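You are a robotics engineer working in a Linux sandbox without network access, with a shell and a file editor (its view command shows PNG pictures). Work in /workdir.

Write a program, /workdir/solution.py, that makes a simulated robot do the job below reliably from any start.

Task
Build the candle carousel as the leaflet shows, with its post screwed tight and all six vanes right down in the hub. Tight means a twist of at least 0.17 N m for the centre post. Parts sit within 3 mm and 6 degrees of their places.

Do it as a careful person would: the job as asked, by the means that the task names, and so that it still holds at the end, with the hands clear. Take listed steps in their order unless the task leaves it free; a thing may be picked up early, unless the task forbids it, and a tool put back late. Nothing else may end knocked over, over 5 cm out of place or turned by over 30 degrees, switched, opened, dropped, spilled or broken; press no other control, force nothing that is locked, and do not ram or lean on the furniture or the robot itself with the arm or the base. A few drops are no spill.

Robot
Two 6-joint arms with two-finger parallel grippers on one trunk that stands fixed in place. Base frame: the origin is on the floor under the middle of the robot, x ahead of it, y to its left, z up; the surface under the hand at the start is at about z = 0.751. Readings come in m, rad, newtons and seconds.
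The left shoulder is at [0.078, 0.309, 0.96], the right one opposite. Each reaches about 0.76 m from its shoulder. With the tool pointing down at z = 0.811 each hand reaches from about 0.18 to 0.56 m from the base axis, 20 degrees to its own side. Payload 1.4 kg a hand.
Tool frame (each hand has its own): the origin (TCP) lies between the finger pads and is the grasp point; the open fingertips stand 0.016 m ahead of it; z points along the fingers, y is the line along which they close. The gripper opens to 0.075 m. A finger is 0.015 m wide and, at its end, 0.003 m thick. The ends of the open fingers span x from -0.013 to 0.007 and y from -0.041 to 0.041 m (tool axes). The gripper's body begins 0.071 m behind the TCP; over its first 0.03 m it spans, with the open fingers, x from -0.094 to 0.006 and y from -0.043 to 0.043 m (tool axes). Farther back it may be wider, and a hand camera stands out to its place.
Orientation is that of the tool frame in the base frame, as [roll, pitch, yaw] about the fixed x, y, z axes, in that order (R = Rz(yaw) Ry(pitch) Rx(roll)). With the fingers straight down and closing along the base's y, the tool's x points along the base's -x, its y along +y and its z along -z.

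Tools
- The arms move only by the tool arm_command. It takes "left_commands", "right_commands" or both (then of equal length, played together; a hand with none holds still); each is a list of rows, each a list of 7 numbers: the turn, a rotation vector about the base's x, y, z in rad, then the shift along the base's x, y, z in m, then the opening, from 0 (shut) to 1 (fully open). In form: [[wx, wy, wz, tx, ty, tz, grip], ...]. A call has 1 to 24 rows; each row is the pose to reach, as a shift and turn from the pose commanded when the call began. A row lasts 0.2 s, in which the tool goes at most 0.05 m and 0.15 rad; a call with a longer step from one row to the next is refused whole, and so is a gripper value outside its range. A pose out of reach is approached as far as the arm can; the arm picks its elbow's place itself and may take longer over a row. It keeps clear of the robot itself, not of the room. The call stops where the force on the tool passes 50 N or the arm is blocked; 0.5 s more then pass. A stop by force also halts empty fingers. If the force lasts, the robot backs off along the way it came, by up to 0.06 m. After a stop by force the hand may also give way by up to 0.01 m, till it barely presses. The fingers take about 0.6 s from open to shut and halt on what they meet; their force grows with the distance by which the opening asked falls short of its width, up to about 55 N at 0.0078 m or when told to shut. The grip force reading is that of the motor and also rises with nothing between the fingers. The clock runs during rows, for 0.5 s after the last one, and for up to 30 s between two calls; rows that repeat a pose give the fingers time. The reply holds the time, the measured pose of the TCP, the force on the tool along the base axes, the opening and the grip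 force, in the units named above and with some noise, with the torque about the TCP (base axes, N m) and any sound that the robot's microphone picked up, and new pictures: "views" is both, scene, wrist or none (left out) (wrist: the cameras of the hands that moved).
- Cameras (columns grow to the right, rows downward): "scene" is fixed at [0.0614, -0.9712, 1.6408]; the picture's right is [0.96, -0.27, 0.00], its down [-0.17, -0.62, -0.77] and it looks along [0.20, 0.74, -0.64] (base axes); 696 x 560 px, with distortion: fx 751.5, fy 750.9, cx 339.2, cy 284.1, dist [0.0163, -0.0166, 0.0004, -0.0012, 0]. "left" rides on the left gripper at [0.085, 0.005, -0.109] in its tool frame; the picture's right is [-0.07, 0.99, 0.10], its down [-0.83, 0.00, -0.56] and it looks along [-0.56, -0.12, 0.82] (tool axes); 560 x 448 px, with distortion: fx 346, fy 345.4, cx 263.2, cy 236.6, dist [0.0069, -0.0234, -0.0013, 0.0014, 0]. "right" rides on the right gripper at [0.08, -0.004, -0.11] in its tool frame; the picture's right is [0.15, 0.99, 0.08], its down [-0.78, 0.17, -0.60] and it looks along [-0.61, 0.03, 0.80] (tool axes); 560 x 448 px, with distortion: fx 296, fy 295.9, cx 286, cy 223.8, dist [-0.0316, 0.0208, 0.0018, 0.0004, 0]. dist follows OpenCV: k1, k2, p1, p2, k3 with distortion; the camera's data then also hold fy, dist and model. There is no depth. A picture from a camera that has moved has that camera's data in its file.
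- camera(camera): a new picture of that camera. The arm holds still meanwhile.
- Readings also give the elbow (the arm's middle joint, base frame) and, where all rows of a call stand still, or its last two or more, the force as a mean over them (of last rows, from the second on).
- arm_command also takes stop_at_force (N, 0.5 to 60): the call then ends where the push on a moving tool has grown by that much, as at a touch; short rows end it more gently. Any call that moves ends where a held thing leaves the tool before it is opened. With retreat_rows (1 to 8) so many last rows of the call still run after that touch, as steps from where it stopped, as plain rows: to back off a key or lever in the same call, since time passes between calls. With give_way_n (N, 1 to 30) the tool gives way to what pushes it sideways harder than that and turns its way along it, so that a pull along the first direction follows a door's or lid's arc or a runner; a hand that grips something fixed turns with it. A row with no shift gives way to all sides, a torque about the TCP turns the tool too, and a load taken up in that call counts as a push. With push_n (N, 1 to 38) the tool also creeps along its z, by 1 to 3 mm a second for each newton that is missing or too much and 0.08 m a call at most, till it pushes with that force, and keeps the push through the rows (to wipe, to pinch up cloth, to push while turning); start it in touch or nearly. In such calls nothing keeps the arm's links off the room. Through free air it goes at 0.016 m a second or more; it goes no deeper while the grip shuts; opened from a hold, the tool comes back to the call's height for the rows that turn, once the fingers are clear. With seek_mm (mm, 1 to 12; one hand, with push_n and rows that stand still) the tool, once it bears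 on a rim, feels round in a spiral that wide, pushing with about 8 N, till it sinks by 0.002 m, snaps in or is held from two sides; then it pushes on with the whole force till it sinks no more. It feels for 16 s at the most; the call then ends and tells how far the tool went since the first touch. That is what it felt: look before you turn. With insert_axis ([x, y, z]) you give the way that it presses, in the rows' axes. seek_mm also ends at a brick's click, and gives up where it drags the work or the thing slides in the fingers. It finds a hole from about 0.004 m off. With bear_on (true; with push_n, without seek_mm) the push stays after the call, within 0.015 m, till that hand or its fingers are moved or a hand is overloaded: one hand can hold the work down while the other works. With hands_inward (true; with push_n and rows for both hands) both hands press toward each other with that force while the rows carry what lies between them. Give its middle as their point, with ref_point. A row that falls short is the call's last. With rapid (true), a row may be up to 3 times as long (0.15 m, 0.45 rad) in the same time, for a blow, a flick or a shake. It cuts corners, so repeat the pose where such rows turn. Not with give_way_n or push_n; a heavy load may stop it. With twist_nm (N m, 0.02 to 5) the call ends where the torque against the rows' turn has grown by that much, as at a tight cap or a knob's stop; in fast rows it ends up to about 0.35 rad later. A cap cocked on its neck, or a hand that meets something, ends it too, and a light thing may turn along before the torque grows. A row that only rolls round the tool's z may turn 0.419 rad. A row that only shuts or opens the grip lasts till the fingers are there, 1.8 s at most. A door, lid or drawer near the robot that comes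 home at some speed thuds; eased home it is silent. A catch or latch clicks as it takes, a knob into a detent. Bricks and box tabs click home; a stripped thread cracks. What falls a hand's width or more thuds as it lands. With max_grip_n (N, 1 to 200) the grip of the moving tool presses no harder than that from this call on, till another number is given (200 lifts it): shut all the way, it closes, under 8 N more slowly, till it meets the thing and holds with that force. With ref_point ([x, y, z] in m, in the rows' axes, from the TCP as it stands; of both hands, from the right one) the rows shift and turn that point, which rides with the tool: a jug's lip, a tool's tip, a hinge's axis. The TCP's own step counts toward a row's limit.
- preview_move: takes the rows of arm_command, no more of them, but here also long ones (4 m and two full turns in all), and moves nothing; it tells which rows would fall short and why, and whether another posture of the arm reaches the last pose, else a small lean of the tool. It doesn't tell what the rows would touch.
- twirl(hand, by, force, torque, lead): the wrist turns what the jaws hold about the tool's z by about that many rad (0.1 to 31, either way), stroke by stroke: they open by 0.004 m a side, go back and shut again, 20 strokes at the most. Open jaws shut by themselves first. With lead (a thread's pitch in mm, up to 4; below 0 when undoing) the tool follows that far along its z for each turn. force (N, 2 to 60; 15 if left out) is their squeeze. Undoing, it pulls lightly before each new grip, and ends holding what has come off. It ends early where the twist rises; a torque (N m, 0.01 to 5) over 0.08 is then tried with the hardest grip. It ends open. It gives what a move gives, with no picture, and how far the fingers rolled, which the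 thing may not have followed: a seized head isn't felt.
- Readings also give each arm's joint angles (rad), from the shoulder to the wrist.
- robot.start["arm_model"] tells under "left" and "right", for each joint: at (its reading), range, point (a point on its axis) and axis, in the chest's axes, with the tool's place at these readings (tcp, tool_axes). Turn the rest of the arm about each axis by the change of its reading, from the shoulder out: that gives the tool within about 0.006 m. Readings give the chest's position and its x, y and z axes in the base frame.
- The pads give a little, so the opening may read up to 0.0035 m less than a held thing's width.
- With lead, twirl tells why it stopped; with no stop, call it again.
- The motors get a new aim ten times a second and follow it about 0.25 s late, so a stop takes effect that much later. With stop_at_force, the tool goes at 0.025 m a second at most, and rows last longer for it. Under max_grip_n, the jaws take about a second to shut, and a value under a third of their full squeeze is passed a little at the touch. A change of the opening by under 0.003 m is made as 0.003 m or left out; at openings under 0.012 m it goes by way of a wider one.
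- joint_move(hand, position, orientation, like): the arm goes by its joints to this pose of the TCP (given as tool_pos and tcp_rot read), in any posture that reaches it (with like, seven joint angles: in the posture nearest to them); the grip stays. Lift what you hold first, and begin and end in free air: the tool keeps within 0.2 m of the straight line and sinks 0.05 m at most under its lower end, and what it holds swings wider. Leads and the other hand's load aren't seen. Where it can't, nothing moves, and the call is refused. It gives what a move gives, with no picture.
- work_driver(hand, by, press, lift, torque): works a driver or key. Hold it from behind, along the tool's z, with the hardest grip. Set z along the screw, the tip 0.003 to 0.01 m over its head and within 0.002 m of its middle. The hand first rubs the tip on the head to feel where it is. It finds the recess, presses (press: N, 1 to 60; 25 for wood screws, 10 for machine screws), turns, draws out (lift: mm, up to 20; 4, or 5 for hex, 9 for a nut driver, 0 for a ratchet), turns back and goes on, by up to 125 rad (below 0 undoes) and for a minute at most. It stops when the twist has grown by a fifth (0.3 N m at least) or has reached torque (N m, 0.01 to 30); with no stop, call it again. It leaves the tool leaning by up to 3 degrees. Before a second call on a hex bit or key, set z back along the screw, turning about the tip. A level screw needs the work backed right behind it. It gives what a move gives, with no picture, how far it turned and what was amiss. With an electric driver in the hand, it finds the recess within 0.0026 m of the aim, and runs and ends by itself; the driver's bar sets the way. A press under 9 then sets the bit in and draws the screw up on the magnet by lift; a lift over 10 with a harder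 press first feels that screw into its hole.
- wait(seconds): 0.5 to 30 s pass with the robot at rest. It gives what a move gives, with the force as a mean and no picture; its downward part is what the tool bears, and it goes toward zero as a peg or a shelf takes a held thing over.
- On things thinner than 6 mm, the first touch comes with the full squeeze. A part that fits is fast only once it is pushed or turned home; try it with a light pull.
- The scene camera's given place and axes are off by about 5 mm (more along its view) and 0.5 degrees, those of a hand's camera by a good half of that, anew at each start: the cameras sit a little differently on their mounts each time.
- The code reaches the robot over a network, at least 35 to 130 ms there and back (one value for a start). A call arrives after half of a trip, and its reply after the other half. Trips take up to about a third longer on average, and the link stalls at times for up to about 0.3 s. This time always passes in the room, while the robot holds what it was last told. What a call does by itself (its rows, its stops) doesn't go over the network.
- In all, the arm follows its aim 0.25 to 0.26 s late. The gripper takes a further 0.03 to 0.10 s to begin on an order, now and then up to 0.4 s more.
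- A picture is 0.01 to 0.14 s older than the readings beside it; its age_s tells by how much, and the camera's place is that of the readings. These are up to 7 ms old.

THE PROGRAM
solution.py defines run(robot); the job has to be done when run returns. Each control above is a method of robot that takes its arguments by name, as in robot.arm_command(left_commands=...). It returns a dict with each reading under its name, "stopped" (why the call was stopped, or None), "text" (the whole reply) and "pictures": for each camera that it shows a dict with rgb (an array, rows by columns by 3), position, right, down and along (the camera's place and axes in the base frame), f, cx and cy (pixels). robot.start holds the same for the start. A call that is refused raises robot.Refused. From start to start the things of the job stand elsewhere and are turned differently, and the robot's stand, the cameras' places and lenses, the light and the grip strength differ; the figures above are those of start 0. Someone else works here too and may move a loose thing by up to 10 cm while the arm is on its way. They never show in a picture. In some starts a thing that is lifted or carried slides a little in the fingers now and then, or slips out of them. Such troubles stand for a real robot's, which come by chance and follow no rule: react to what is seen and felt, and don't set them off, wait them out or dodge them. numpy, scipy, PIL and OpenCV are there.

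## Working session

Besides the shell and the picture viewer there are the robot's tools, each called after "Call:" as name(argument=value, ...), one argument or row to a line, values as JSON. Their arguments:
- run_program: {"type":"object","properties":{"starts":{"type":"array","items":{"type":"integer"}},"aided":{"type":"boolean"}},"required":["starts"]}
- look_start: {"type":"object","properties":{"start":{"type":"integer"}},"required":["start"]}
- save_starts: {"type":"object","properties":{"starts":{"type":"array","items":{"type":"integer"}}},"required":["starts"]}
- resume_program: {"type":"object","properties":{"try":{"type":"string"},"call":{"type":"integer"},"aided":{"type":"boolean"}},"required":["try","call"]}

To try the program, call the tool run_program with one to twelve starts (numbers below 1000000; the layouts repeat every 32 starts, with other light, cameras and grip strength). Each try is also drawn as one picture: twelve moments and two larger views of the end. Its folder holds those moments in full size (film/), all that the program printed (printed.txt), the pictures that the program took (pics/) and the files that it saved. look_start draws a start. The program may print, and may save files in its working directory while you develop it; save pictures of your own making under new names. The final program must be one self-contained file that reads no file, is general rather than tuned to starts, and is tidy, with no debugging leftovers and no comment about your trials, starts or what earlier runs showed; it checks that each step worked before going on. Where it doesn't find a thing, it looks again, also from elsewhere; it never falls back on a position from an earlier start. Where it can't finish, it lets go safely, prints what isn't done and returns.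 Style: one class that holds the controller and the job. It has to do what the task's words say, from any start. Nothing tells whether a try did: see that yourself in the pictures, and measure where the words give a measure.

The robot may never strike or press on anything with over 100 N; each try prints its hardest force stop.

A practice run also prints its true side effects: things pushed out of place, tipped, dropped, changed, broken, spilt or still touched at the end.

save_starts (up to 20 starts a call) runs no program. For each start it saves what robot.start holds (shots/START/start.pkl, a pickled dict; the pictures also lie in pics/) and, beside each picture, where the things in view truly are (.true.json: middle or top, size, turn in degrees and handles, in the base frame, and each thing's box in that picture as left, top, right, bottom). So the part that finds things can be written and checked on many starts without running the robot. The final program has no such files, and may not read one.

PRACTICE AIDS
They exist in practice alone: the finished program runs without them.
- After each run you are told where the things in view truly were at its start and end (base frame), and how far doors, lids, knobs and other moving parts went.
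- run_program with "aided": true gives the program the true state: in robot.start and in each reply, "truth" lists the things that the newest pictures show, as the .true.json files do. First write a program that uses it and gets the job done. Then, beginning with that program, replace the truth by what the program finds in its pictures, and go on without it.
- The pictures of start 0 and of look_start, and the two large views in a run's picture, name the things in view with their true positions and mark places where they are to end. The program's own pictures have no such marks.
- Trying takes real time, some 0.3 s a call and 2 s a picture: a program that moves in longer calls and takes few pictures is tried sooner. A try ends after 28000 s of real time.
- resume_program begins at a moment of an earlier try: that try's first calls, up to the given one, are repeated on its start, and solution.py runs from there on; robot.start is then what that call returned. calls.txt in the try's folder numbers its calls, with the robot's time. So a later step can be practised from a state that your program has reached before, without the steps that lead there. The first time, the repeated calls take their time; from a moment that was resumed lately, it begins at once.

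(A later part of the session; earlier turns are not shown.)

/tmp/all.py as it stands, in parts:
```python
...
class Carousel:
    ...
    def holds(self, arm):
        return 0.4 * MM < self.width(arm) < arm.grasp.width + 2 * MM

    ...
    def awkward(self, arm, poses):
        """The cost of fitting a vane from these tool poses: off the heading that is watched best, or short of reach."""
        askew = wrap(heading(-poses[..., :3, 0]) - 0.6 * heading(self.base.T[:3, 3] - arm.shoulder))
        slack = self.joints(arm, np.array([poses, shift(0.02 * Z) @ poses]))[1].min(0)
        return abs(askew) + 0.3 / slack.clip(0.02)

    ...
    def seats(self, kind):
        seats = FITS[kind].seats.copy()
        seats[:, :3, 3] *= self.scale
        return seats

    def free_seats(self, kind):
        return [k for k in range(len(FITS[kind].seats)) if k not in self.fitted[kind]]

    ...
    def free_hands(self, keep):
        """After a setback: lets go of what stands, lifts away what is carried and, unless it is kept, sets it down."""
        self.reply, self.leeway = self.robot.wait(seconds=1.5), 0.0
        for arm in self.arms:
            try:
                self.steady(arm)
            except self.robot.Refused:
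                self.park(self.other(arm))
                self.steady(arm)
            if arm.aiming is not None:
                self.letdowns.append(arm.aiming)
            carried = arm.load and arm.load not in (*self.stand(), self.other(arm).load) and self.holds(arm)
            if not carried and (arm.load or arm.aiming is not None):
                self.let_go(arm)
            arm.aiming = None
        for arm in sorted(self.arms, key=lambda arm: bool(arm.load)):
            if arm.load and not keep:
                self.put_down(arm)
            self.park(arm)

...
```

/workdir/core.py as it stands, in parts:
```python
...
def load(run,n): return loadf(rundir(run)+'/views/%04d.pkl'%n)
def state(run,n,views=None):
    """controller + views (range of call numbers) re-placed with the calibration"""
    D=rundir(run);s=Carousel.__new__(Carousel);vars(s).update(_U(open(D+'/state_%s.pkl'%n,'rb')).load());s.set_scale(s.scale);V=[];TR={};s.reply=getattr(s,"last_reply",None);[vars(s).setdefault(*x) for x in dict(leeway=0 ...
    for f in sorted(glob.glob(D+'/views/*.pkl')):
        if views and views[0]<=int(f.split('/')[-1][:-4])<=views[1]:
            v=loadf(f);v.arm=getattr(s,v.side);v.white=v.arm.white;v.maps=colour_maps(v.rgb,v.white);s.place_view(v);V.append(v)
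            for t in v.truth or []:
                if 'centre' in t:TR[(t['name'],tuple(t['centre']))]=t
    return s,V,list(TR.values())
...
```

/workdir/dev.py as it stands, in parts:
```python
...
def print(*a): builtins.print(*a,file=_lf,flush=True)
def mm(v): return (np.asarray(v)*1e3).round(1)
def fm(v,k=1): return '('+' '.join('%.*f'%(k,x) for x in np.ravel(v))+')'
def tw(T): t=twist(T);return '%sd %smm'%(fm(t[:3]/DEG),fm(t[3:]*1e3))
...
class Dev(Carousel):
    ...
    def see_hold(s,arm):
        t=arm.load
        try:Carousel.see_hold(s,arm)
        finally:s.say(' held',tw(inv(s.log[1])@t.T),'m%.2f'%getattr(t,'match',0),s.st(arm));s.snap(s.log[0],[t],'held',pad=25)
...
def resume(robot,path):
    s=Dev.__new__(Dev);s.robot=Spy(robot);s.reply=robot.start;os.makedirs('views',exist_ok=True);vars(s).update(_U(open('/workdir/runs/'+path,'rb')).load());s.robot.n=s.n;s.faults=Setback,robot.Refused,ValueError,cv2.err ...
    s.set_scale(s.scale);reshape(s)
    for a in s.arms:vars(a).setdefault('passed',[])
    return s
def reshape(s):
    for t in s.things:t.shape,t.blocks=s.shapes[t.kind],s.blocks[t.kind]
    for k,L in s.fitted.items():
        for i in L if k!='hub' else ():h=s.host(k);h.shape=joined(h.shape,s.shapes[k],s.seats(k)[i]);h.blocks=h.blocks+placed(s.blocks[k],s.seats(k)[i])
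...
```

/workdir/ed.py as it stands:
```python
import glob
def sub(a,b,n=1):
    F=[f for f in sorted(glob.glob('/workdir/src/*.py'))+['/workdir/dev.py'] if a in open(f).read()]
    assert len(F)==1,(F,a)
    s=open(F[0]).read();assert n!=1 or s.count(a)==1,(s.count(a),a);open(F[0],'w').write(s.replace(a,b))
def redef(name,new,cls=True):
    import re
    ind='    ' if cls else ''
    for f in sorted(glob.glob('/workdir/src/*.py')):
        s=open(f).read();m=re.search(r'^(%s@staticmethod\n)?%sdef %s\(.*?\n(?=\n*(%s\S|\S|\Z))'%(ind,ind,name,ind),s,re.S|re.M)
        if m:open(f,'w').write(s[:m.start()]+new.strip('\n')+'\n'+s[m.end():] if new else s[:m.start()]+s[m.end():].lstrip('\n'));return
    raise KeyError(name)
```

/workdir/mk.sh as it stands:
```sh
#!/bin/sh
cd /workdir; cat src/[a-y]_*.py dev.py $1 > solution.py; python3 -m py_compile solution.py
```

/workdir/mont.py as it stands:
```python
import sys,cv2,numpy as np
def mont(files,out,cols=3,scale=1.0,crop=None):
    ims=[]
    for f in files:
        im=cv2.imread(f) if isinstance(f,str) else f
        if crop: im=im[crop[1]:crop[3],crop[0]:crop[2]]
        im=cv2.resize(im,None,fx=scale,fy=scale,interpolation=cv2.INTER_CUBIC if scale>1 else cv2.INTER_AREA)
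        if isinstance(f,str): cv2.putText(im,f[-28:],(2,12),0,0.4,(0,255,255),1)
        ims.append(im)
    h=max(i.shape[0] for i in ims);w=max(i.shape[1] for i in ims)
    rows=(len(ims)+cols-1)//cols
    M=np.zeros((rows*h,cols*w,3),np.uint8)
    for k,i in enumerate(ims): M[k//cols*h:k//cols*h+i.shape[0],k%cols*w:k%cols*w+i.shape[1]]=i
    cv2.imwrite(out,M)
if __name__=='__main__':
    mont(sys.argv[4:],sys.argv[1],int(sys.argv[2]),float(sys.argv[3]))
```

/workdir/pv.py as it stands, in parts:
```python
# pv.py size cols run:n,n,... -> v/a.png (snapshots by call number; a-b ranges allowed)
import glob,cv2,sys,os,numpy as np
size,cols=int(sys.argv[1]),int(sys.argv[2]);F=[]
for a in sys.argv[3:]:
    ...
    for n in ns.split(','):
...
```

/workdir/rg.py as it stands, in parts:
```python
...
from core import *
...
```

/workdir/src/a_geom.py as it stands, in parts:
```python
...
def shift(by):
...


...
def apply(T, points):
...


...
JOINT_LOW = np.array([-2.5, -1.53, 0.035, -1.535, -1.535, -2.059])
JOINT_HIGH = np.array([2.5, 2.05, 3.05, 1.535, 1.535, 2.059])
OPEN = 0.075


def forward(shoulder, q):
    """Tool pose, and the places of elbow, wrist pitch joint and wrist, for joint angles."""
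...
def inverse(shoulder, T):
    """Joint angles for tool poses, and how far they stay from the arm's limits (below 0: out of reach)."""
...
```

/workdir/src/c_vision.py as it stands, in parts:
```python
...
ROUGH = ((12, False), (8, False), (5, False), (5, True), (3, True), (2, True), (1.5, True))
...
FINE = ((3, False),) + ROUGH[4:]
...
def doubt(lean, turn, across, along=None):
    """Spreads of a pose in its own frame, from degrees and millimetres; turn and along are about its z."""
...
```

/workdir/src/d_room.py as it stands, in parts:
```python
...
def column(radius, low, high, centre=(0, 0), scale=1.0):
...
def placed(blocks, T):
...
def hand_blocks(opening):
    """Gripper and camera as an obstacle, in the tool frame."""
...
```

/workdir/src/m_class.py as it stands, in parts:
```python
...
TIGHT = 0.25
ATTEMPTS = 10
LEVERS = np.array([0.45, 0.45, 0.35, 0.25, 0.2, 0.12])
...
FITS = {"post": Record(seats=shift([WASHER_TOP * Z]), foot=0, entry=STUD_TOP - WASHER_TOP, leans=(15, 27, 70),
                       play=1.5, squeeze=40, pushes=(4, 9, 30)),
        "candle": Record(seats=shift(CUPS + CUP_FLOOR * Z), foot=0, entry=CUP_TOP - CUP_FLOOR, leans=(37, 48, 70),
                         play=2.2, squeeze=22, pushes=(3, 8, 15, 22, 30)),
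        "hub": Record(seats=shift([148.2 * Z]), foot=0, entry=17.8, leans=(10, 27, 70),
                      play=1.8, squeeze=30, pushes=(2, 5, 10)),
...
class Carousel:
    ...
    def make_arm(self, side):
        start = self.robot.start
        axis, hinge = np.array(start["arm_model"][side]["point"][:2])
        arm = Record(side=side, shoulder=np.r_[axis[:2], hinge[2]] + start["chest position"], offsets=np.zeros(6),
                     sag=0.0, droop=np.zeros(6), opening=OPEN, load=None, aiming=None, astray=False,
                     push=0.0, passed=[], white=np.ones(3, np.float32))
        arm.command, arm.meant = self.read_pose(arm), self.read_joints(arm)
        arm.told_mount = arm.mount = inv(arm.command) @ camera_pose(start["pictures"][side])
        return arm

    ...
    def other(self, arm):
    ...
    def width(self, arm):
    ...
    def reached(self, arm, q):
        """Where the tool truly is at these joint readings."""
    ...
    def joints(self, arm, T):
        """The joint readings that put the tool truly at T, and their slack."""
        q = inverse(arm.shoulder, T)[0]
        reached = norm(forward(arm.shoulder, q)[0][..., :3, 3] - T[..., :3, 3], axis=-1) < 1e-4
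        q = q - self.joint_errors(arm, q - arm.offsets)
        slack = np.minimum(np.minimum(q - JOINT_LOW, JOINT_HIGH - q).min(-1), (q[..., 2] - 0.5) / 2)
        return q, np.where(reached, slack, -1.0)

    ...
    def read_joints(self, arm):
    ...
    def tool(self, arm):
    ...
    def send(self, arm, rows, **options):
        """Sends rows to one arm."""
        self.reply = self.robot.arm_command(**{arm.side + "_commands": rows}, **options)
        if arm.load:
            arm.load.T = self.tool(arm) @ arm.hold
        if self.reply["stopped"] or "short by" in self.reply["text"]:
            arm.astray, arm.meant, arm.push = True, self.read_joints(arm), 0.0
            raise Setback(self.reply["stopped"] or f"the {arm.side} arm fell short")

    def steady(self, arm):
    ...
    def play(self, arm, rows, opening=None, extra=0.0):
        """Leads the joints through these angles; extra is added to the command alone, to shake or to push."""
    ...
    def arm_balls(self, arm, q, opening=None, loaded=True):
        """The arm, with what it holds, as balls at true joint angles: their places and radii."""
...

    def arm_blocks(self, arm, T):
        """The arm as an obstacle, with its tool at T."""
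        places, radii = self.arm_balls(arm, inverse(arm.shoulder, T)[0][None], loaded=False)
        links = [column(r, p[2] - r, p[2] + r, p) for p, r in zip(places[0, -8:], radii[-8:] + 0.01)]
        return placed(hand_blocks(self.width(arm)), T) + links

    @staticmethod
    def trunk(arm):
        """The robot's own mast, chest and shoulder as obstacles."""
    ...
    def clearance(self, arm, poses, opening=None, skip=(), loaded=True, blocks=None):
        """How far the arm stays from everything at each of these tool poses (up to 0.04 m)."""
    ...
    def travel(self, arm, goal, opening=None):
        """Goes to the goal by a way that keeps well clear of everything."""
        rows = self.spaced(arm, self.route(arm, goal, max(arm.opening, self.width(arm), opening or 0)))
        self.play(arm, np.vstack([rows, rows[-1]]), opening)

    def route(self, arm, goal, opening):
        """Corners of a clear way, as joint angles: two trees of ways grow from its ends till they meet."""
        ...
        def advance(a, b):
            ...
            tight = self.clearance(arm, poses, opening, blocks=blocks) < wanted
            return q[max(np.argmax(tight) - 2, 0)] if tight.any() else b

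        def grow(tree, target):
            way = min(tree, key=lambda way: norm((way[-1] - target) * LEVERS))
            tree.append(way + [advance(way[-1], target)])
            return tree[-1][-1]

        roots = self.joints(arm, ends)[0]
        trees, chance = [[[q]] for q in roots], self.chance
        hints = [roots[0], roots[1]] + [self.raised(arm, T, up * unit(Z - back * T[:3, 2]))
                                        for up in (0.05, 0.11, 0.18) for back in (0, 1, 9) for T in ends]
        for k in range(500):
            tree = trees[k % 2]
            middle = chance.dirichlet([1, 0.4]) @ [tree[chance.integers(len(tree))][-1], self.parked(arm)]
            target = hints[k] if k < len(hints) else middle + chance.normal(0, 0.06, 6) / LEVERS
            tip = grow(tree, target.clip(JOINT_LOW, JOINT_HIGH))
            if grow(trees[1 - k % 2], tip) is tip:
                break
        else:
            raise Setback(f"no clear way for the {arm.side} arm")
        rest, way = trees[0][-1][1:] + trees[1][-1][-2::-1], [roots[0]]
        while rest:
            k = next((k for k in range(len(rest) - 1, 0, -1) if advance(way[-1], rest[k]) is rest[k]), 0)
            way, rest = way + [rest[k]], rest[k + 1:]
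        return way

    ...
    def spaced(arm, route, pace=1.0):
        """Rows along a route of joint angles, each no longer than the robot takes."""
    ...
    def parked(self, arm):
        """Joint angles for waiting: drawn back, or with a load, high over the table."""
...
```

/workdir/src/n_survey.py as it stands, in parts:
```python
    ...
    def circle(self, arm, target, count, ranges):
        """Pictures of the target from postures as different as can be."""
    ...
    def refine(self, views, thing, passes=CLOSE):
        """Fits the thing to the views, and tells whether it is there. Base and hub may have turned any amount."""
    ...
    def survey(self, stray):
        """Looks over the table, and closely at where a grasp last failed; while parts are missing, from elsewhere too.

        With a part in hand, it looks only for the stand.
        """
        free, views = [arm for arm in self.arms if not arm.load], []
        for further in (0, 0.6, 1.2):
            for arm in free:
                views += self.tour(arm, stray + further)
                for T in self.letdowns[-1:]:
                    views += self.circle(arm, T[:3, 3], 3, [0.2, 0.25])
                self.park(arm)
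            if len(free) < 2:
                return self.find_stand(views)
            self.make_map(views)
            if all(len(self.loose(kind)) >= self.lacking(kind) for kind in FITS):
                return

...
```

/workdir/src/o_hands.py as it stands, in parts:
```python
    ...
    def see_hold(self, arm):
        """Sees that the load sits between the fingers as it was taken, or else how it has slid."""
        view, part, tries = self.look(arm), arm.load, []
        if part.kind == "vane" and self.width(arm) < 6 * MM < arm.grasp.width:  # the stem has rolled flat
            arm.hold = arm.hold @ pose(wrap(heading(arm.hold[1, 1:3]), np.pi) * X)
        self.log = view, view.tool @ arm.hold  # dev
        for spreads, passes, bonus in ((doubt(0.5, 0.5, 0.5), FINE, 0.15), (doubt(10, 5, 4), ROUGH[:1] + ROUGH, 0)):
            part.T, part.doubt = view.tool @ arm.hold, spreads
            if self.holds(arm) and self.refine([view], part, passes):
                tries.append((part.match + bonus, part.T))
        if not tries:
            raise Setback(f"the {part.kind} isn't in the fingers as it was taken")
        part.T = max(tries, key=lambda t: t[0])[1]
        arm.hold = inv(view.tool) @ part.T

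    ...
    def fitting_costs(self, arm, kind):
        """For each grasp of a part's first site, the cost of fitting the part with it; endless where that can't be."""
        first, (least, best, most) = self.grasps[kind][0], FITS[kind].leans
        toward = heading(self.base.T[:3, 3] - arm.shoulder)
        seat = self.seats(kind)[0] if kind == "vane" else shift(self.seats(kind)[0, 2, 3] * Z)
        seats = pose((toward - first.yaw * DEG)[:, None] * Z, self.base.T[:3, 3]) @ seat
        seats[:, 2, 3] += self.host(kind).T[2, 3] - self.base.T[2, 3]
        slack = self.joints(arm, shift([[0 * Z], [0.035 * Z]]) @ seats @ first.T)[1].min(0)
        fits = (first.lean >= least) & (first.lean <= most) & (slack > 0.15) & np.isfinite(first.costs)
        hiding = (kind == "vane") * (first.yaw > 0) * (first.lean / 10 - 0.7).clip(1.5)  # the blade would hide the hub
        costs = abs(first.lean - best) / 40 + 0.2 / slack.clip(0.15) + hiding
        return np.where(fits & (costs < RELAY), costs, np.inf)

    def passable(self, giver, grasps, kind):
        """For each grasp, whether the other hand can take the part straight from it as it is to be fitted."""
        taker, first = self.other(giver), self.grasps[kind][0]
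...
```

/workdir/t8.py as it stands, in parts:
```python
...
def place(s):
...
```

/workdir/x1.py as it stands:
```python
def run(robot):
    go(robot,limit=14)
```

```bash
cd /workdir; rm -rf runs/044*/pics; ./sm 044; find . -type f | wc -l
```

```text
044_start2084 #1328 t2620 END real 3781 cpu 285 post 1 candle 4 hub 1 vane 6 relay 6
   #789 vane: the vane isn't in the fingers as it was taken. [hand_over see_hold see_hold]
   #963 vane: the fingers don't get round the vane. [pick reach_for reach_for]
   #1020 vane: the fingers don't get round the vane. [pick reach_for reach_for]
   #1081 vane: the vane sticks. [install fetch pick]
   #1228 vane: the fingers missed the vane. [hand_over take take]
044_start2189 #1001 t1812 END real 2664 cpu 161 post 1 candle 4 hub 1 vane 6 relay 2
044_start2260 #1313 t2565 END real 3807 cpu 280 post 1 candle 4 hub 1 vane 6 relay 2
   #677 vane: the vane isn't where it was seen. [reach_for locate locate]
   #867 vane: the vane doesn't sit right down. [install]
   #1074 vane: the vane doesn't sit right down. [install]
044_start2295 #1494 t2986 END real 4352 cpu 364 post 1 candle 4 hub 1 vane 6 relay 15
   #896 vane: the vane doesn't sit right down. [install]
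   #1204 vane: the vane or its seat isn't where it should be. [push_home measure measure]
   #1389 vane: the left arm can't reach where it has to go. [glide follow within_reach]
044_start3013 #979 t1893 END real 2752 cpu 239 post 1 candle 4 hub 1 vane 6 relay 0
   #878 vane: the vane isn't where it was seen. [reach_for locate locate]
044_start3049 #1536 t3028 END real 4548 cpu 348 post 1 candle 4 hub 1 vane 6 relay 4
   #724 vane: the vane doesn't sit right down. [install]
   #1046 vane: the vane sticks. [install fetch pick]
   #1174 vane: the vane doesn't sit right down. [install]
   #1220 vane: the right arm fell short. [travel play send]
   #1314 vane: the vane doesn't sit right down. [install]
044_start3087 #1540 t3158 END real 4578 cpu 311 post 1 candle 4 hub 1 vane 6 relay 8
   #720 vane: the vane sticks. [install fetch pick]
   #1267 vane: the right arm can't reach where it has to go. [glide follow within_reach]
   #1361 vane: the fingers don't get round the vane. [pick reach_for reach_for]
044_start3121 #1167 t2185 END real 3029 cpu 205 post 1 candle 4 hub 1 vane 5 relay 3
   #930 vane: no seat can be reached with the vane. [install start_part bring_over]
   #1054 vane: the vane isn't in the fingers as it was taken. [pick see_hold see_hold]
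   #1080 vane: the right arm fell short. [travel play send]
   #1137 vane: the right arm fell short. [travel play send]
   #1140 vane: the right arm fell short. [travel play send]
   #1143 vane: the right arm fell short. [travel play send]
   #1146 vane: the right arm fell short. [travel play send]
   #1149 vane: the right arm fell short. [travel play send]
   #1152 vane: the right arm fell short. [travel play send]
   #1155 vane: the right arm fell short. [travel play send]
   #1158 vane: the right arm fell short. [travel play send]
7793
```

```bash
cd /workdir && rm -rf runs/044_start{2189,3013}/views; ./lr 044_start3121 1040 1146 "CHECK" | cut -c1-330; ./lr 044_start3049 1216 1221; grep -n "^113[5-9]\|^1140" runs/044_start3121/calls.txt | cut -c1-200; head -c 300 runs/044_start3121/calls.txt
```

```text
#1042 locate hub (0.0 1.7 8.7)d (-1.4 -2.1 0.5)mm m0.88 err(-3 -1 -2) tilt 3/3
#1043 try cost 11.7 w4/24 slant 18 at (3 0 1) lee 0
#1045 locate vane (0.5 -0.4 -0.4)d (2.9 -1.2 -1.3)mm m0.96 err(-10 1 -2) tilt 30/31 dyaw -0
#1047 locate vane (0.2 0.3 -0.3)d (-0.5 -0.4 -1.4)mm m0.97 err(-10 -0 -3) tilt 30/31 dyaw -0
#1050 grasp left vane cost 11.7 r0 w4 lean 23 slack 0.60 lag(0.4 0.3 -0.3) F(-1 0 1) w24.0
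#1054 held (6.0 -0.3 0.6)d (-0.1 0.0 -0.0)mm m0.08 lag(0.3 -0.3 -0.2) F(0 -0 -2) w3.4
Setback: the vane isn't in the fingers as it was taken.
#1054 at install > fetch > pick > see_hold > see_hold
 !#1080 arm_command right hand out of reach, approached as far as the arm can: row 15 (row 15: the arm would meet the other arm; short by 0.009 m and 0.175 rad)
Setback: the right arm fell short.
#1080 at survey > circle > travel > play > send
 !#1137 arm_command right hand out of reach, approached as far as the arm can: row 1 (row 1: the arm would meet the other arm; short by 0.029 m and 0.0 rad)
Setback: the right arm fell short.
#1137 at survey > circle > park > travel > play > send
 !#1140 arm_command right hand out of reach, approached as far as the arm can: row 1 (row 1: the arm would meet the other arm; short by 0.032 m and 0.0 rad)
Setback: the right arm fell short.
#1140 at free_hands > park > travel > play > send
 !#1143 arm_command right hand out of reach, approached as far as the arm can: row 1 (row 1: the arm would meet the other arm; short by 0.03 m and 0.0 rad)
Setback: the right arm fell short.
#1143 at free_hands > park > travel > play > send
 !#1146 arm_command right hand out of reach, approached as far as the arm can: row 1 (row 1: the arm would meet the other arm; short by 0.032 m and 0.0 rad)
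Setback: the right arm fell short.
#1146 at free_hands > park > travel > play > send
 !#1220 arm_command right hand out of reach, approached as far as the arm can: row 6 (row 6: joint 4, 6 at its end (1 is at the shoulder); short by 0.014 m and 0.07 rad)
Setback: the right arm fell short.
#1220 at survey > circle > travel > play > send
1135:1135 2142.8 s arm_command
1136:1136 2142.9 s camera
1137:1137 2144.1 s arm_command
1138:1138 2146.1 s wait
1139:1139 2146.9 s joint_move
1140:1140 2148.3 s arm_command
1 2.3 s arm_command
2 5.2 s arm_command
3 5.2 s camera
4 9.3 s arm_command
5 9.3 s camera
6 12.0 s arm_command
7 12.1 s camera
8 13.7 s arm_command
9 13.8 s camera
10 16.6 s arm_command
11 16.7 s camera
12 20.2 s arm_command
13 20.2 s camera
14 23.3 s arm_command
15 23.4 s camera
16 25.2 s arm_comma
```

```bash
cd /workdir && export OMP_NUM_THREADS=1; ./lr 044_start3121 1158 1170 "CHECK" | cut -c1-200; cat > /tmp/a.py <<'E'
import sys;sys.path.insert(0,'/workdir')
from core import *
def segd(A,B):
    a=np.linspace(A[0],A[1],20);b=np.linspace(B[0],B[1],20);return norm(a[:,None]-b,axis=2).min()
for run,n in (('044_start3121',1080),('044_start3121',1137),('044_start3121',1158),('044_start3049',1220)):
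    s=state(run,n)[0];reshape(s);S={}
    for arm in s.arms:
        q=s.read_joints(arm);T,e,k,w=forward(arm.shoulder,q)
        print(n,arm.side,fm(q,2),'tcp',fm(T[:3,3],2),'el',fm(e,2),'kn',fm(k,2),'wr',fm(w,2),'cam',fm((T@arm.mount)[:3,3],2),'clr %.3f'%s.clearance(arm,s.tool(arm)[None],blocks=s.arm_blocks(s.other(arm),s.tool(s.other(arm))))[0])
        S[arm.side]=dict(upper=(arm.shoulder,e),fore=(e,k),link=(k,w),hand=(w,T[:3,3]),cam=(apply(T,[0,0,-.12]),(T@arm.mount)[:3,3]))
    print('   ',sorted((round(segd(A,B),3),a,b) for a,A in S['left'].items() for b,B in S['right'].items())[:4],'letdown',fm(s.letdowns[-1][:3,3],2))
E
python3 /tmp/a.py
```

```text
 !#1158 arm_command right hand out of reach, approached as far as the arm can: row 1 (row 1: the arm would meet the other arm; short by 0.03 m and 0.0 rad)
Setback: the right arm fell short.
#1158 at free_hands > park > travel > play > send
Not done. Still to fit: 1 vane
 !#1161 arm_command right hand out of reach, approached as far as the arm can: row 1 (row 1: the arm would meet the other arm; short by 0.03 m and 0.0 rad)
The hands aren't clear yet: the right arm fell short.
 !#1164 arm_command right hand out of reach, approached as far as the arm can: row 1 (row 1: the arm would meet the other arm; short by 0.03 m and 0.0 rad)
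The hands aren't clear yet: the right arm fell short.
 !#1167 arm_command right hand out of reach, approached as far as the arm can: row 1 (row 1: the arm would meet the other arm; short by 0.03 m and 0.0 rad)
The hands aren't clear yet: the right arm fell short.
#1167 END real 3029 cpu 205 {'post': 1, 'candle': 4, 'hub': 1, 'vane': 5}
1080 left (0.00 0.40 1.05 1.20 -0.00 -0.01) tcp (0.49 0.30 1.06) el (0.18 0.30 1.20) kn (0.42 0.30 1.29) wr (0.45 0.30 1.23) cam (0.37 0.30 1.11) clr 0.040
1080 right (1.22 0.91 0.99 0.46 -0.12 1.35) tcp (0.26 0.31 0.92) el (0.14 -0.09 1.12) kn (0.22 0.15 1.10) wr (0.24 0.20 1.05) cam (0.15 0.26 0.97) clr 0.040
    [(0.084, 'upper', 'cam'), (0.158, 'upper', 'hand'), (0.159, 'upper', 'link'), (0.171, 'upper', 'fore')] letdown (0.29 0.37 0.79)
1137 left (0.21 -0.11 1.76 1.20 -0.01 0.01) tcp (0.32 0.35 1.02) el (0.05 0.30 1.22) kn (0.30 0.35 1.26) wr (0.32 0.35 1.19) cam (0.21 0.33 1.09) clr 0.040
1137 right (1.25 0.96 1.20 0.19 -0.26 1.83) tcp (0.27 0.32 0.86) el (0.13 -0.08 1.11) kn (0.21 0.15 1.03) wr (0.22 0.20 0.97) cam (0.15 0.30 0.93) clr 0.040
    [(0.098, 'upper', 'cam'), (0.157, 'hand', 'hand'), (0.168, 'hand', 'cam'), (0.17, 'cam', 'cam')] letdown (0.29 0.37 0.79)
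1158 left (0.21 -0.11 1.76 1.20 -0.01 0.01) tcp (0.32 0.35 1.02) el (0.05 0.30 1.22) kn (0.30 0.35 1.26) wr (0.32 0.35 1.19) cam (0.21 0.33 1.09) clr 0.040
1158 right (1.25 0.94 1.23 0.19 -0.25 1.83) tcp (0.27 0.32 0.86) el (0.13 -0.08 1.11) kn (0.21 0.15 1.03) wr (0.22 0.20 0.97) cam (0.15 0.30 0.93) clr 0.040
    [(0.098, 'upper', 'cam'), (0.161, 'hand', 'hand'), (0.172, 'hand', 'cam'), (0.173, 'cam', 'cam')] letdown (0.29 0.37 0.79)
1220 left (0.12 -0.10 1.77 1.19 0.00 0.00) tcp (0.33 0.33 1.02) el (0.05 0.30 1.22) kn (0.30 0.33 1.26) wr (0.32 0.33 1.19) cam (0.22 0.33 1.10) clr 0.040
1220 right (0.75 1.01 0.29 1.45 0.70 -2.00) tcp (0.42 0.14 1.02) el (0.24 -0.13 1.10) kn (0.40 0.02 1.22) wr (0.42 0.04 1.15) cam (0.53 0.07 1.07) clr 0.040
    [(0.211, 'hand', 'hand'), (0.251, 'cam', 'hand'), (0.27, 'link', 'hand'), (0.296, 'hand', 'cam')] letdown (0.33 0.31 0.79)
```

View /workdir/runs/044_start3121/film.png

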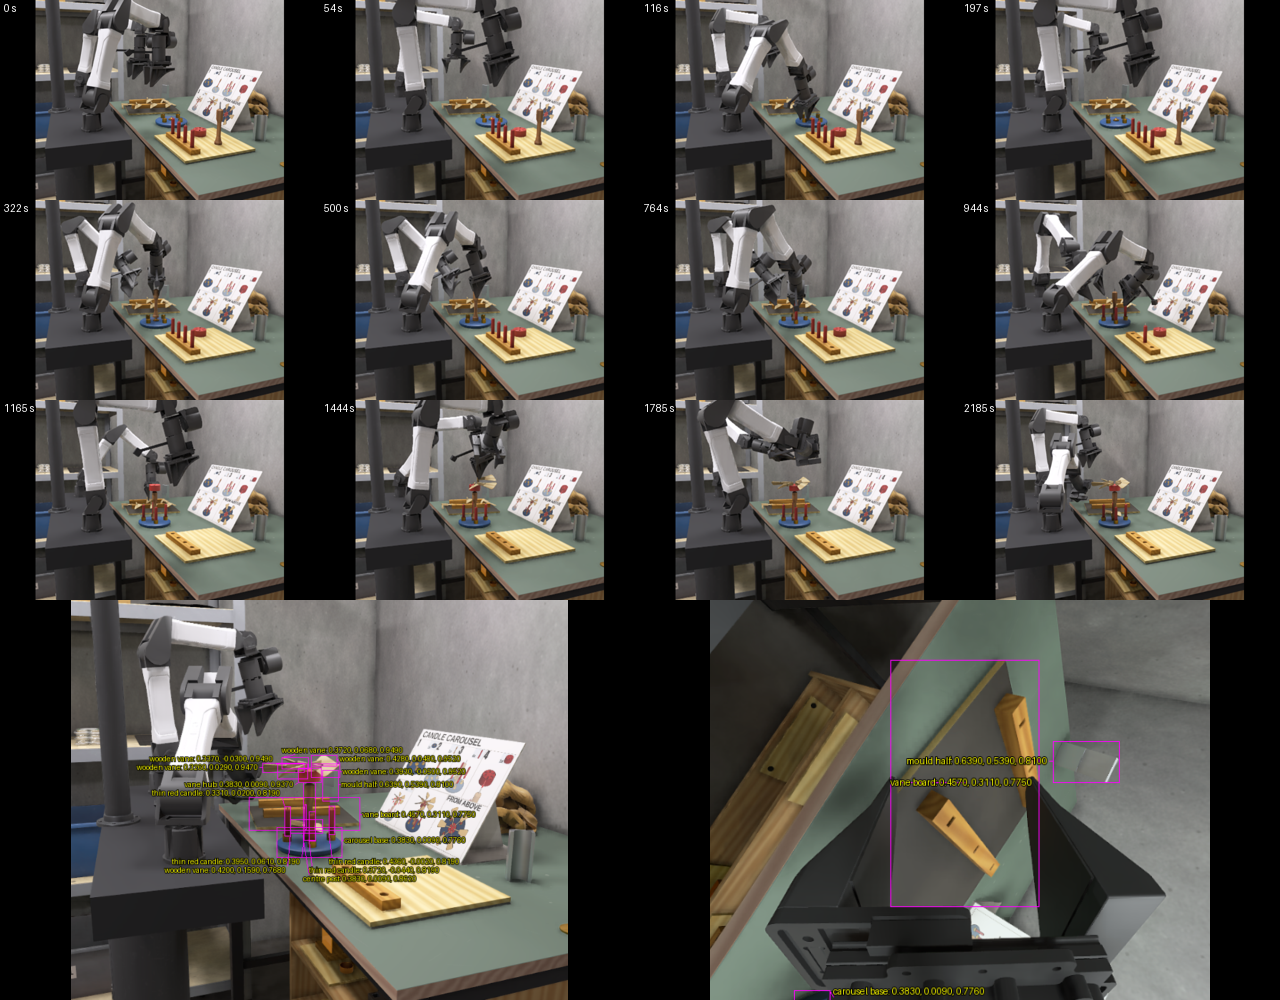

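```bash
cd /workdir && export OMP_NUM_THREADS=1; cat > /tmp/e.py <<'E'
import sys;sys.path.insert(0,'/workdir')
from ed import *
redef('arm_blocks','''
    def arm_blocks(self, arm, T):
        """The arm as an obstacle, with its tool at T."""
        places = self.arm_balls(arm, inverse(arm.shoulder, T)[0][None], loaded=False)[0][0, -8:]
        places = np.vstack([places[:-1], np.linspace(places[-1], arm.shoulder, 5)])
        links = [column(0.05, place[2] - 0.05, place[2] + 0.05, place) for place in places]
        return placed(hand_blocks(self.width(arm)), T) + links + [column(0.085, 0, arm.shoulder[2] + 0.1, arm.shoulder)]
''')
sub('''            arm.astray, arm.meant, arm.push = True, self.read_joints(arm), 0.0
''','''            arm.astray, arm.meant, arm.push = True, self.read_joints(arm), 0.0
            arm.balks += 1
''')
sub("push=0.0, passed=[],","balks=0, push=0.0, passed=[],")
sub('''        self.play(arm, np.vstack([rows, rows[-1]]), opening)
''','''        self.play(arm, np.vstack([rows, rows[-1]]), opening)
        arm.balks = 0
''')
sub('''        roots = self.joints(arm, ends)[0]
        trees, chance = [[[q]] for q in roots], self.chance
''','''        def bent(q):
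            return q.clip(np.where(np.arange(6) == 2, LEAST_BEND, JOINT_LOW), JOINT_HIGH)

        roots, chance = list(self.joints(arm, ends)[0]), self.chance
        way = roots[:1]
        if arm.balks > 1:  # the plain way keeps failing, so it begins with a step aside
            roots[0] = advance(way[0], bent(way[0] + chance.normal(0, 0.04, 6) / LEVERS))
            way.append(roots[0])
        trees = [[[q]] for q in roots]
''')
sub("grow(tree, target.clip(JOINT_LOW, JOINT_HIGH))","grow(tree, bent(target))")
sub("        rest, way = trees[0][-1][1:] + trees[1][-1][-2::-1], [roots[0]]\n","        rest = trees[0][-1][1:] + trees[1][-1][-2::-1]\n")
sub('''            way = min(tree, key=lambda way: norm((way[-1] - target) * LEVERS))
            tree.append(way + [advance(way[-1], target)])''','''            branch = min(tree, key=lambda branch: norm((branch[-1] - target) * LEVERS))
            tree.append(branch + [advance(branch[-1], target)])''')
sub("(q[..., 2] - 0.5) / 2","(q[..., 2] - LEAST_BEND) / 2")
sub("OPEN = 0.075\n","LEAST_BEND = 0.5\nOPEN = 0.075\n")
sub("key=lambda arm: bool(arm.load)):","key=lambda arm: (arm.balks > 1, bool(arm.load))):")
sub('''                for T in self.letdowns[-1:]:
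                    views += self.circle(arm, T[:3, 3], 3, [0.2, 0.25])
''','''                for T in self.letdowns[-1:]:
                    if len(free) == 2 and abs(T[1, 3] - arm.shoulder[1]) < 0.45:
                        views += self.circle(arm, T[:3, 3], 3, [0.2, 0.25])
''')
sub("vars(a).setdefault('passed',[])","vars(a).setdefault('balks',0)")
E
python3 /tmp/e.py; sed -i 's/s.set_scale(s.scale);V=\[\]/s.set_scale(s.scale);[vars(a).setdefault("balks",0) for a in s.arms];V=[]/' core.py; ./lr 044_start3121 780 975 "CHECK|locate|meas" | cut -c1-100 | tail -28; python3 pv.py 300 4 3121:1047,1054 2084:789,961,1018,1077 2260:677 3087:716
```

```text
#828 held (0.0 -0.7 -0.1)d (0.3 0.0 0.0)mm m1.00 lag(-1.0 0.6 -1.7) F(-1 0 -0) w3.2
#828 seat 1 cost 2.5
#830 held (-0.0 -0.0 -0.1)d (-0.0 0.1 -0.0)mm m0.96 lag(1.3 1.1 -2.8) F(1 -2 0) w3.2
#872 grasp left hub cost 1.4 r0 w0 lean 23 slack 0.33 lag(0.2 -0.1 0.8) F(2 -2 2) w0.0
#877 try cost 11.6 w13/31 slant 0 at (15 -0 0) lee 0
#883 grasp left vane cost 11.6 r2 w13 lean 90 slack 0.73 lag(-0.1 -0.0 0.7) F(-1 -0 0) w31.0
#887 held (2.2 0.1 -0.0)d (-3.5 1.8 2.7)mm m0.99 lag(-2.0 1.6 -3.2) F(-0 -0 -1) w12.6
#890 held (-0.4 0.6 0.6)d (0.3 -0.3 -0.1)mm m0.96 lag(-0.8 0.0 -3.1) F(0 0 0) w12.6
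#897 grasp right vane cost 4.9 r1 w47 lean 64 slack 0.74 lag(-0.1 0.8 -0.5) F(-1 0 0) w65.0
#903 held (0.2 0.1 0.4)d (-0.0 -0.4 -0.2)mm m0.98 lag(0.5 1.2 0.3) F(-0 -1 0) w45.8
#906 held (0.2 -0.1 -0.2)d (0.0 -0.0 -0.4)mm m0.80 lag(1.3 -0.3 0.7) F(1 1 1) w45.8
#912 grasp left vane cost 1.9 r0 w4 lean 38 slack 0.76 lag(-0.3 0.0 -0.9) F(0 1 -0) w22.6
#917 held (-0.0 -0.1 0.2)d (-0.0 -0.1 0.1)mm m1.00 lag(0.4 0.9 -2.2) F(-0 0 -0) w3.5
#917 seat 0 cost inf
#925 grasp right hub cost 1.4 r0 w0 lean 23 slack 0.54 lag(-0.0 -0.2 -0.5) F(-1 0 0) w0.0
#930 seat 0 cost inf
#930 seat 0 cost inf
#930 seat 0 cost inf
#930 seat 0 cost inf
#930 seat 0 cost inf
#930 seat 0 cost inf
#930 seat 0 cost inf
Setback: no seat can be reached with the vane.
#930 at install > start_part > bring_over
#951 held (-0.1 0.0 -0.0)d (-0.1 -0.0 -0.0)mm m0.88 lag(-1.2 -0.3 -2.9) F(1 1 0) w3.5
#960 grasp right vane cost 5.0 r1 w47 lean 58 slack 0.71 lag(-0.1 0.7 0.2) F(-1 -1 -1) w65.0
#965 held (0.0 -0.0 0.0)d (0.6 0.7 0.6)mm m0.98 lag(1.4 1.2 0.6) F(1 0 1) w45.8
#968 held (0.1 -0.1 0.1)d (0.0 -0.0 0.1)mm m0.94 lag(1.3 -1.1 -1.0) F(-1 1 -0) w45.8
```

View /workdir/v/a.png

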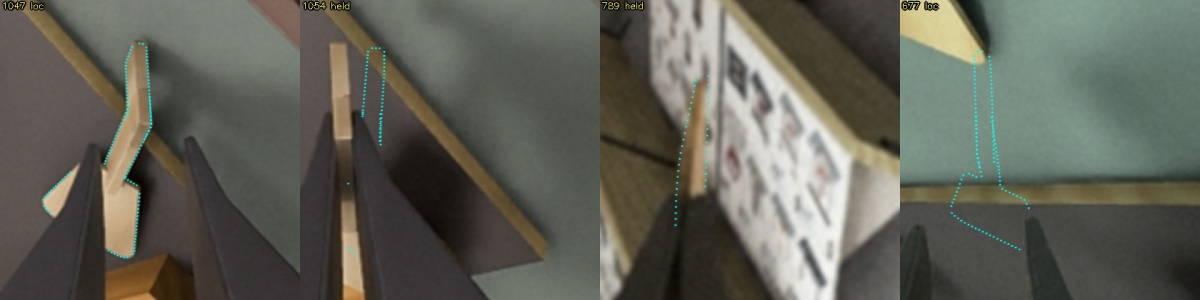

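```bash
cd /workdir && export OMP_NUM_THREADS=1; cat > /tmp/a.py <<'E'
import sys;sys.path.insert(0,'/workdir')
from core import *
s=state('044_start3121',930)[0];reshape(s);arm=s.left;kind='vane';print(s.fitted['vane'],tw(arm.hold@arm.grasp.T))
home=s.hub.T@s.seats(kind)[s.free_seats(kind)]@inv(arm.hold)
stops=[home, shift((FITS[kind].entry * s.scale + 0.014) * Z) @ home, home @ shift(-0.03 * Z)]
print(s.awkward(arm,home),norm((s.base.T[:3,3]-arm.shoulder)[:2]))
for T in stops:print(s.joints(arm,T)[1],mm(s.clearance(arm,T,arm.grasp.width+.009,loaded=False)),mm(s.clearance(arm,T,arm.grasp.width+.009,loaded=False,blocks=s.trunk(arm))),mm(s.clearance(arm,T,arm.grasp.width+.009,loaded=False,blocks=placed(s.hub.blocks,s.hub.T))))
F=s.grasps['vane'][0]
for k in np.flatnonzero((F.lean>=0)&(F.lean<=38)):
    T=s.hub.T@s.seats(kind)[s.free_seats(kind)]@F.T[k];print(F.yaw[k],F.lean[k],mm(s.clearance(arm,T,arm.grasp.width+.009,loaded=False,blocks=placed(s.hub.blocks,s.hub.T))),end=';')
E
python3 /tmp/a.py; echo; for x in 2084:945:964 2084:1008:1021 2084:1064:1082 2084:1218:1229 3087:700:721 3087:1255:1268 3049:1030:1047; do IFS=: read a b c <<< $x; ./lr 044_start$a $b $c "CHECK|^ +vane|map| at .* > |hub" | tail -4; done
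```

```text
[3, 4, 5, 1] (0.0 -0.4 0.0)d (-2.2 0.1 -0.7)mm
[ 0.549 17.142] 0.43290905947461134
[ 0.602 -1.   ] [1.3 0.2] [40. 40.] [1.3 0.2]
[ 0.545 -1.   ] [26.1 21. ] [40. 40.] [26.1 21. ]
[ 0.6 -1. ] [17.1  6.7] [40. 40.] [17.1  6.7]

#951 locate vane (1.5 1.7 0.5)d (-0.8 -1.0 1.4)mm m1.00 err(6 -1 0) tilt 30/31 dyaw -1
#953 locate vane (0.2 -0.6 -0.5)d (1.4 -0.1 -1.1)mm m0.99 err(7 -2 -0) tilt 30/31 dyaw -1
#963 reach lag(1.3 2.6 5.7) F(2 1 5) w64.4
Setback: the fingers don't get round the vane.
#1008 locate vane (2.2 1.1 -0.0)d (-0.0 0.2 3.3)mm m0.96 err(4 -6 -1) tilt 38/38 dyaw -1
#1010 locate vane (0.3 0.3 0.2)d (-0.0 0.1 0.4)mm m0.97 err(4 -6 -1) tilt 38/38 dyaw -1
#1020 reach lag(2.9 2.3 6.9) F(-1 0 2) w64.0
Setback: the fingers don't get round the vane.
#1066 locate vane (0.1 0.2 -0.3)d (0.9 -0.7 -0.7)mm m0.99 err(4 -6 -2) tilt 38/38 dyaw -1
#1068 locate vane (-0.1 -0.0 -0.1)d (-0.1 0.5 -0.3)mm m0.97 err(4 -6 -2) tilt 39/38 dyaw -1
#1077 grasp left vane cost 9.9 r2 w47 lean 33 slack 0.52 lag(1.3 0.1 2.9) F(1 2 6) w64.0
Setback: the vane sticks.
#1224 locate vane (1.3 -0.8 2.7)d (-9.2 1.6 -0.2)mm m0.72 err(-5 -10 5) tilt 63/66 dyaw 1
#1226 grasp right vane cost 5.8 r1 w47 lean 77 slack 0.28 lag(0.3 0.1 -1.0) F(-1 1 -1) w65.0
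#1228 take lag(0.5 -0.5 -1.4) F(1 -1 -1) w64.4
Setback: the fingers missed the vane.
#712 locate vane (0.1 1.4 -0.6)d (0.6 -3.1 2.8)mm m0.85 err(-5 10 -3) tilt 3/2 dyaw 1
#714 locate vane (-0.1 0.4 -0.1)d (-0.6 0.2 0.7)mm m0.87 err(-5 10 -2) tilt 3/2 dyaw 0
#716 grasp left vane cost 3.2 r0 w4 lean 30 slack 0.59 lag(-0.5 -0.3 -0.4) F(-0 1 0) w21.8
Setback: the vane sticks.
#1255 meas vane h0.0 (-0.3 -0.9) (-0.6 -0.5 -0.6) m0.92 0.76 lag(-0.6 0.6 0.2) F(-2 0 15) w3.1 P-92
#1261 meas vane h-0.2 (-0.6 -1.1) (-0.5 -1.0 -1.0) m0.93 0.79 lag(1.8 0.6 -0.7) F(-1 0 -2) w13.9 P-92
#1267 reach lag(-1.7 -1.8 0.3) F(-2 -1 -1) w0.0
Setback: the right arm can't reach where it has to go.
#1037 locate vane (-0.1 0.2 0.1)d (2.4 -0.2 -0.6)mm m0.94 err(-8 3 9) tilt 31/31 dyaw 0
#1039 locate vane (0.5 0.2 -0.8)d (-1.6 0.4 -0.6)mm m0.88 err(-10 3 9) tilt 30/31 dyaw -1
#1042 grasp right vane cost 10.6 r2 w13 lean 90 slack 0.38 lag(-0.1 0.2 -0.8) F(-1 -1 1) w31.1
Setback: the vane sticks.Traceback (most recent call last):
  File "/tmp/a.py", line 10, in <module>
    T=s.hub.T@s.seats(kind)[s.free_seats(kind)]@F.T[k];print(F.yaw[k],F.lean[k],mm(s.clearance(arm,T,arm.grasp.width+.009,loaded=False,blocks=placed(s.hub.blocks,s.hub.T))),end=';')
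                                                       ~~~~~^^^^^^^^^^^^^^^^^^^^^^^^^^^^^^^^^^^^^^^^^^^^^^^^^^^^^^^^^^^^^^^^^^^^^^^^^^^^^^^^^^^^^^^^^^^^^^^^^^^^^^^^^^^^^^^^^^^^^^^^^
TypeError: print() got an unexpected keyword argument 'end'
```

```bash
cd /workdir && export OMP_NUM_THREADS=1; grep -c "balks" src/m_class.py; cat > /tmp/e.py <<'E'
import sys;sys.path.insert(0,'/workdir')
from ed import *
sub('''        for spreads, passes, bonus in ((doubt(0.5, 0.5, 0.5), FINE, 0.15), (doubt(10, 5, 4), ROUGH[:1] + ROUGH, 0)):
            part.T, part.doubt = view.tool @ arm.hold, spreads
            if self.holds(arm) and self.refine([view], part, passes):
''','''        for hold, slid, bonus in ((arm.hold, False, 0.15), (arm.hold, True, 0), (inv(arm.grasp.held), True, -0.05)):
            part.T, part.doubt = view.tool @ hold, doubt(10, 5, 4) if slid else doubt(0.5, 0.5, 0.5)
            if self.holds(arm) and self.refine([view], part, ROUGH[:1] + ROUGH if slid else FINE):
''')
sub('''        hiding = (kind == "vane") * (first.yaw > 0) * (first.lean / 10 - 0.7).clip(1.5)  # the blade would hide the hub
        costs = abs(first.lean - best) / 40 + 0.2 / slack.clip(0.15) + hiding
''','''        costs = abs(first.lean - best) / 40 + 0.2 / slack.clip(0.15)
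        if kind == "vane":
            costs += (first.yaw > 0) * (first.lean / 10 - 0.7).clip(1.5)  # the blade would hide the hub
            costs += 0.4 * (first.lean > 35)  # the camera would come close to the vanes opposite
''')
sub("ATTEMPTS = 10","ATTEMPTS = 16")
E
python3 /tmp/e.py; cat > /tmp/a.py <<'E'
import sys;sys.path.insert(0,'/workdir')
from rg import *
s=state('044_start3121',1137)[0];reshape(s);arm=s.right
for b in (0,2,2,2):
    arm.balks=b;t=time.time();w=s.route(arm,s.reached(arm,s.parked(arm)),OPEN);R=s.spaced(arm,w)
    print(b,len(w),len(R),'%.1fs'%(time.time()-t),fm([norm(((T@arm.mount)[:3,3]-s.left.shoulder)[:2]) for T in s.reached(arm,np.vstack([w[0],R[:5]]))],3),R[:,2].min())
s=state('044_start3121',1054)[0];reshape(s);v=load('044_start3121',1054);s.look=lambda a:v;s.see_hold(s.left);print(s.left.load.match,tw(s.left.hold@s.left.grasp.held))
E
python3 /tmp/a.py; rm -rf runs/044*/views; ./mk.sh x1.py; python3 -c "print([(n,n%32) for n in (4000,4034,4070,4107,4146,4181,4214,4248,4282,4316)])"
```

```text
4
0 3 28 0.9s (0.091 0.116 0.142 0.170 0.198 0.228) 1.201780625223291
2 4 26 0.9s (0.091 0.110 0.128 0.147 0.165 0.183) 1.221867809433181
2 4 26 1.9s (0.091 0.101 0.112 0.122 0.133 0.145) 1.2097663571237325
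2 4 25 0.6s (0.091 0.114 0.137 0.160 0.183 0.205) 1.1943594871382768
0.9615384615384616 (-0.1 -0.2 0.2)d (-1.8 -0.0 -2.1)mm
[(4000, 0), (4034, 2), (4070, 6), (4107, 11), (4146, 18), (4181, 21), (4214, 22), (4248, 24), (4282, 26), (4316, 28)]
```

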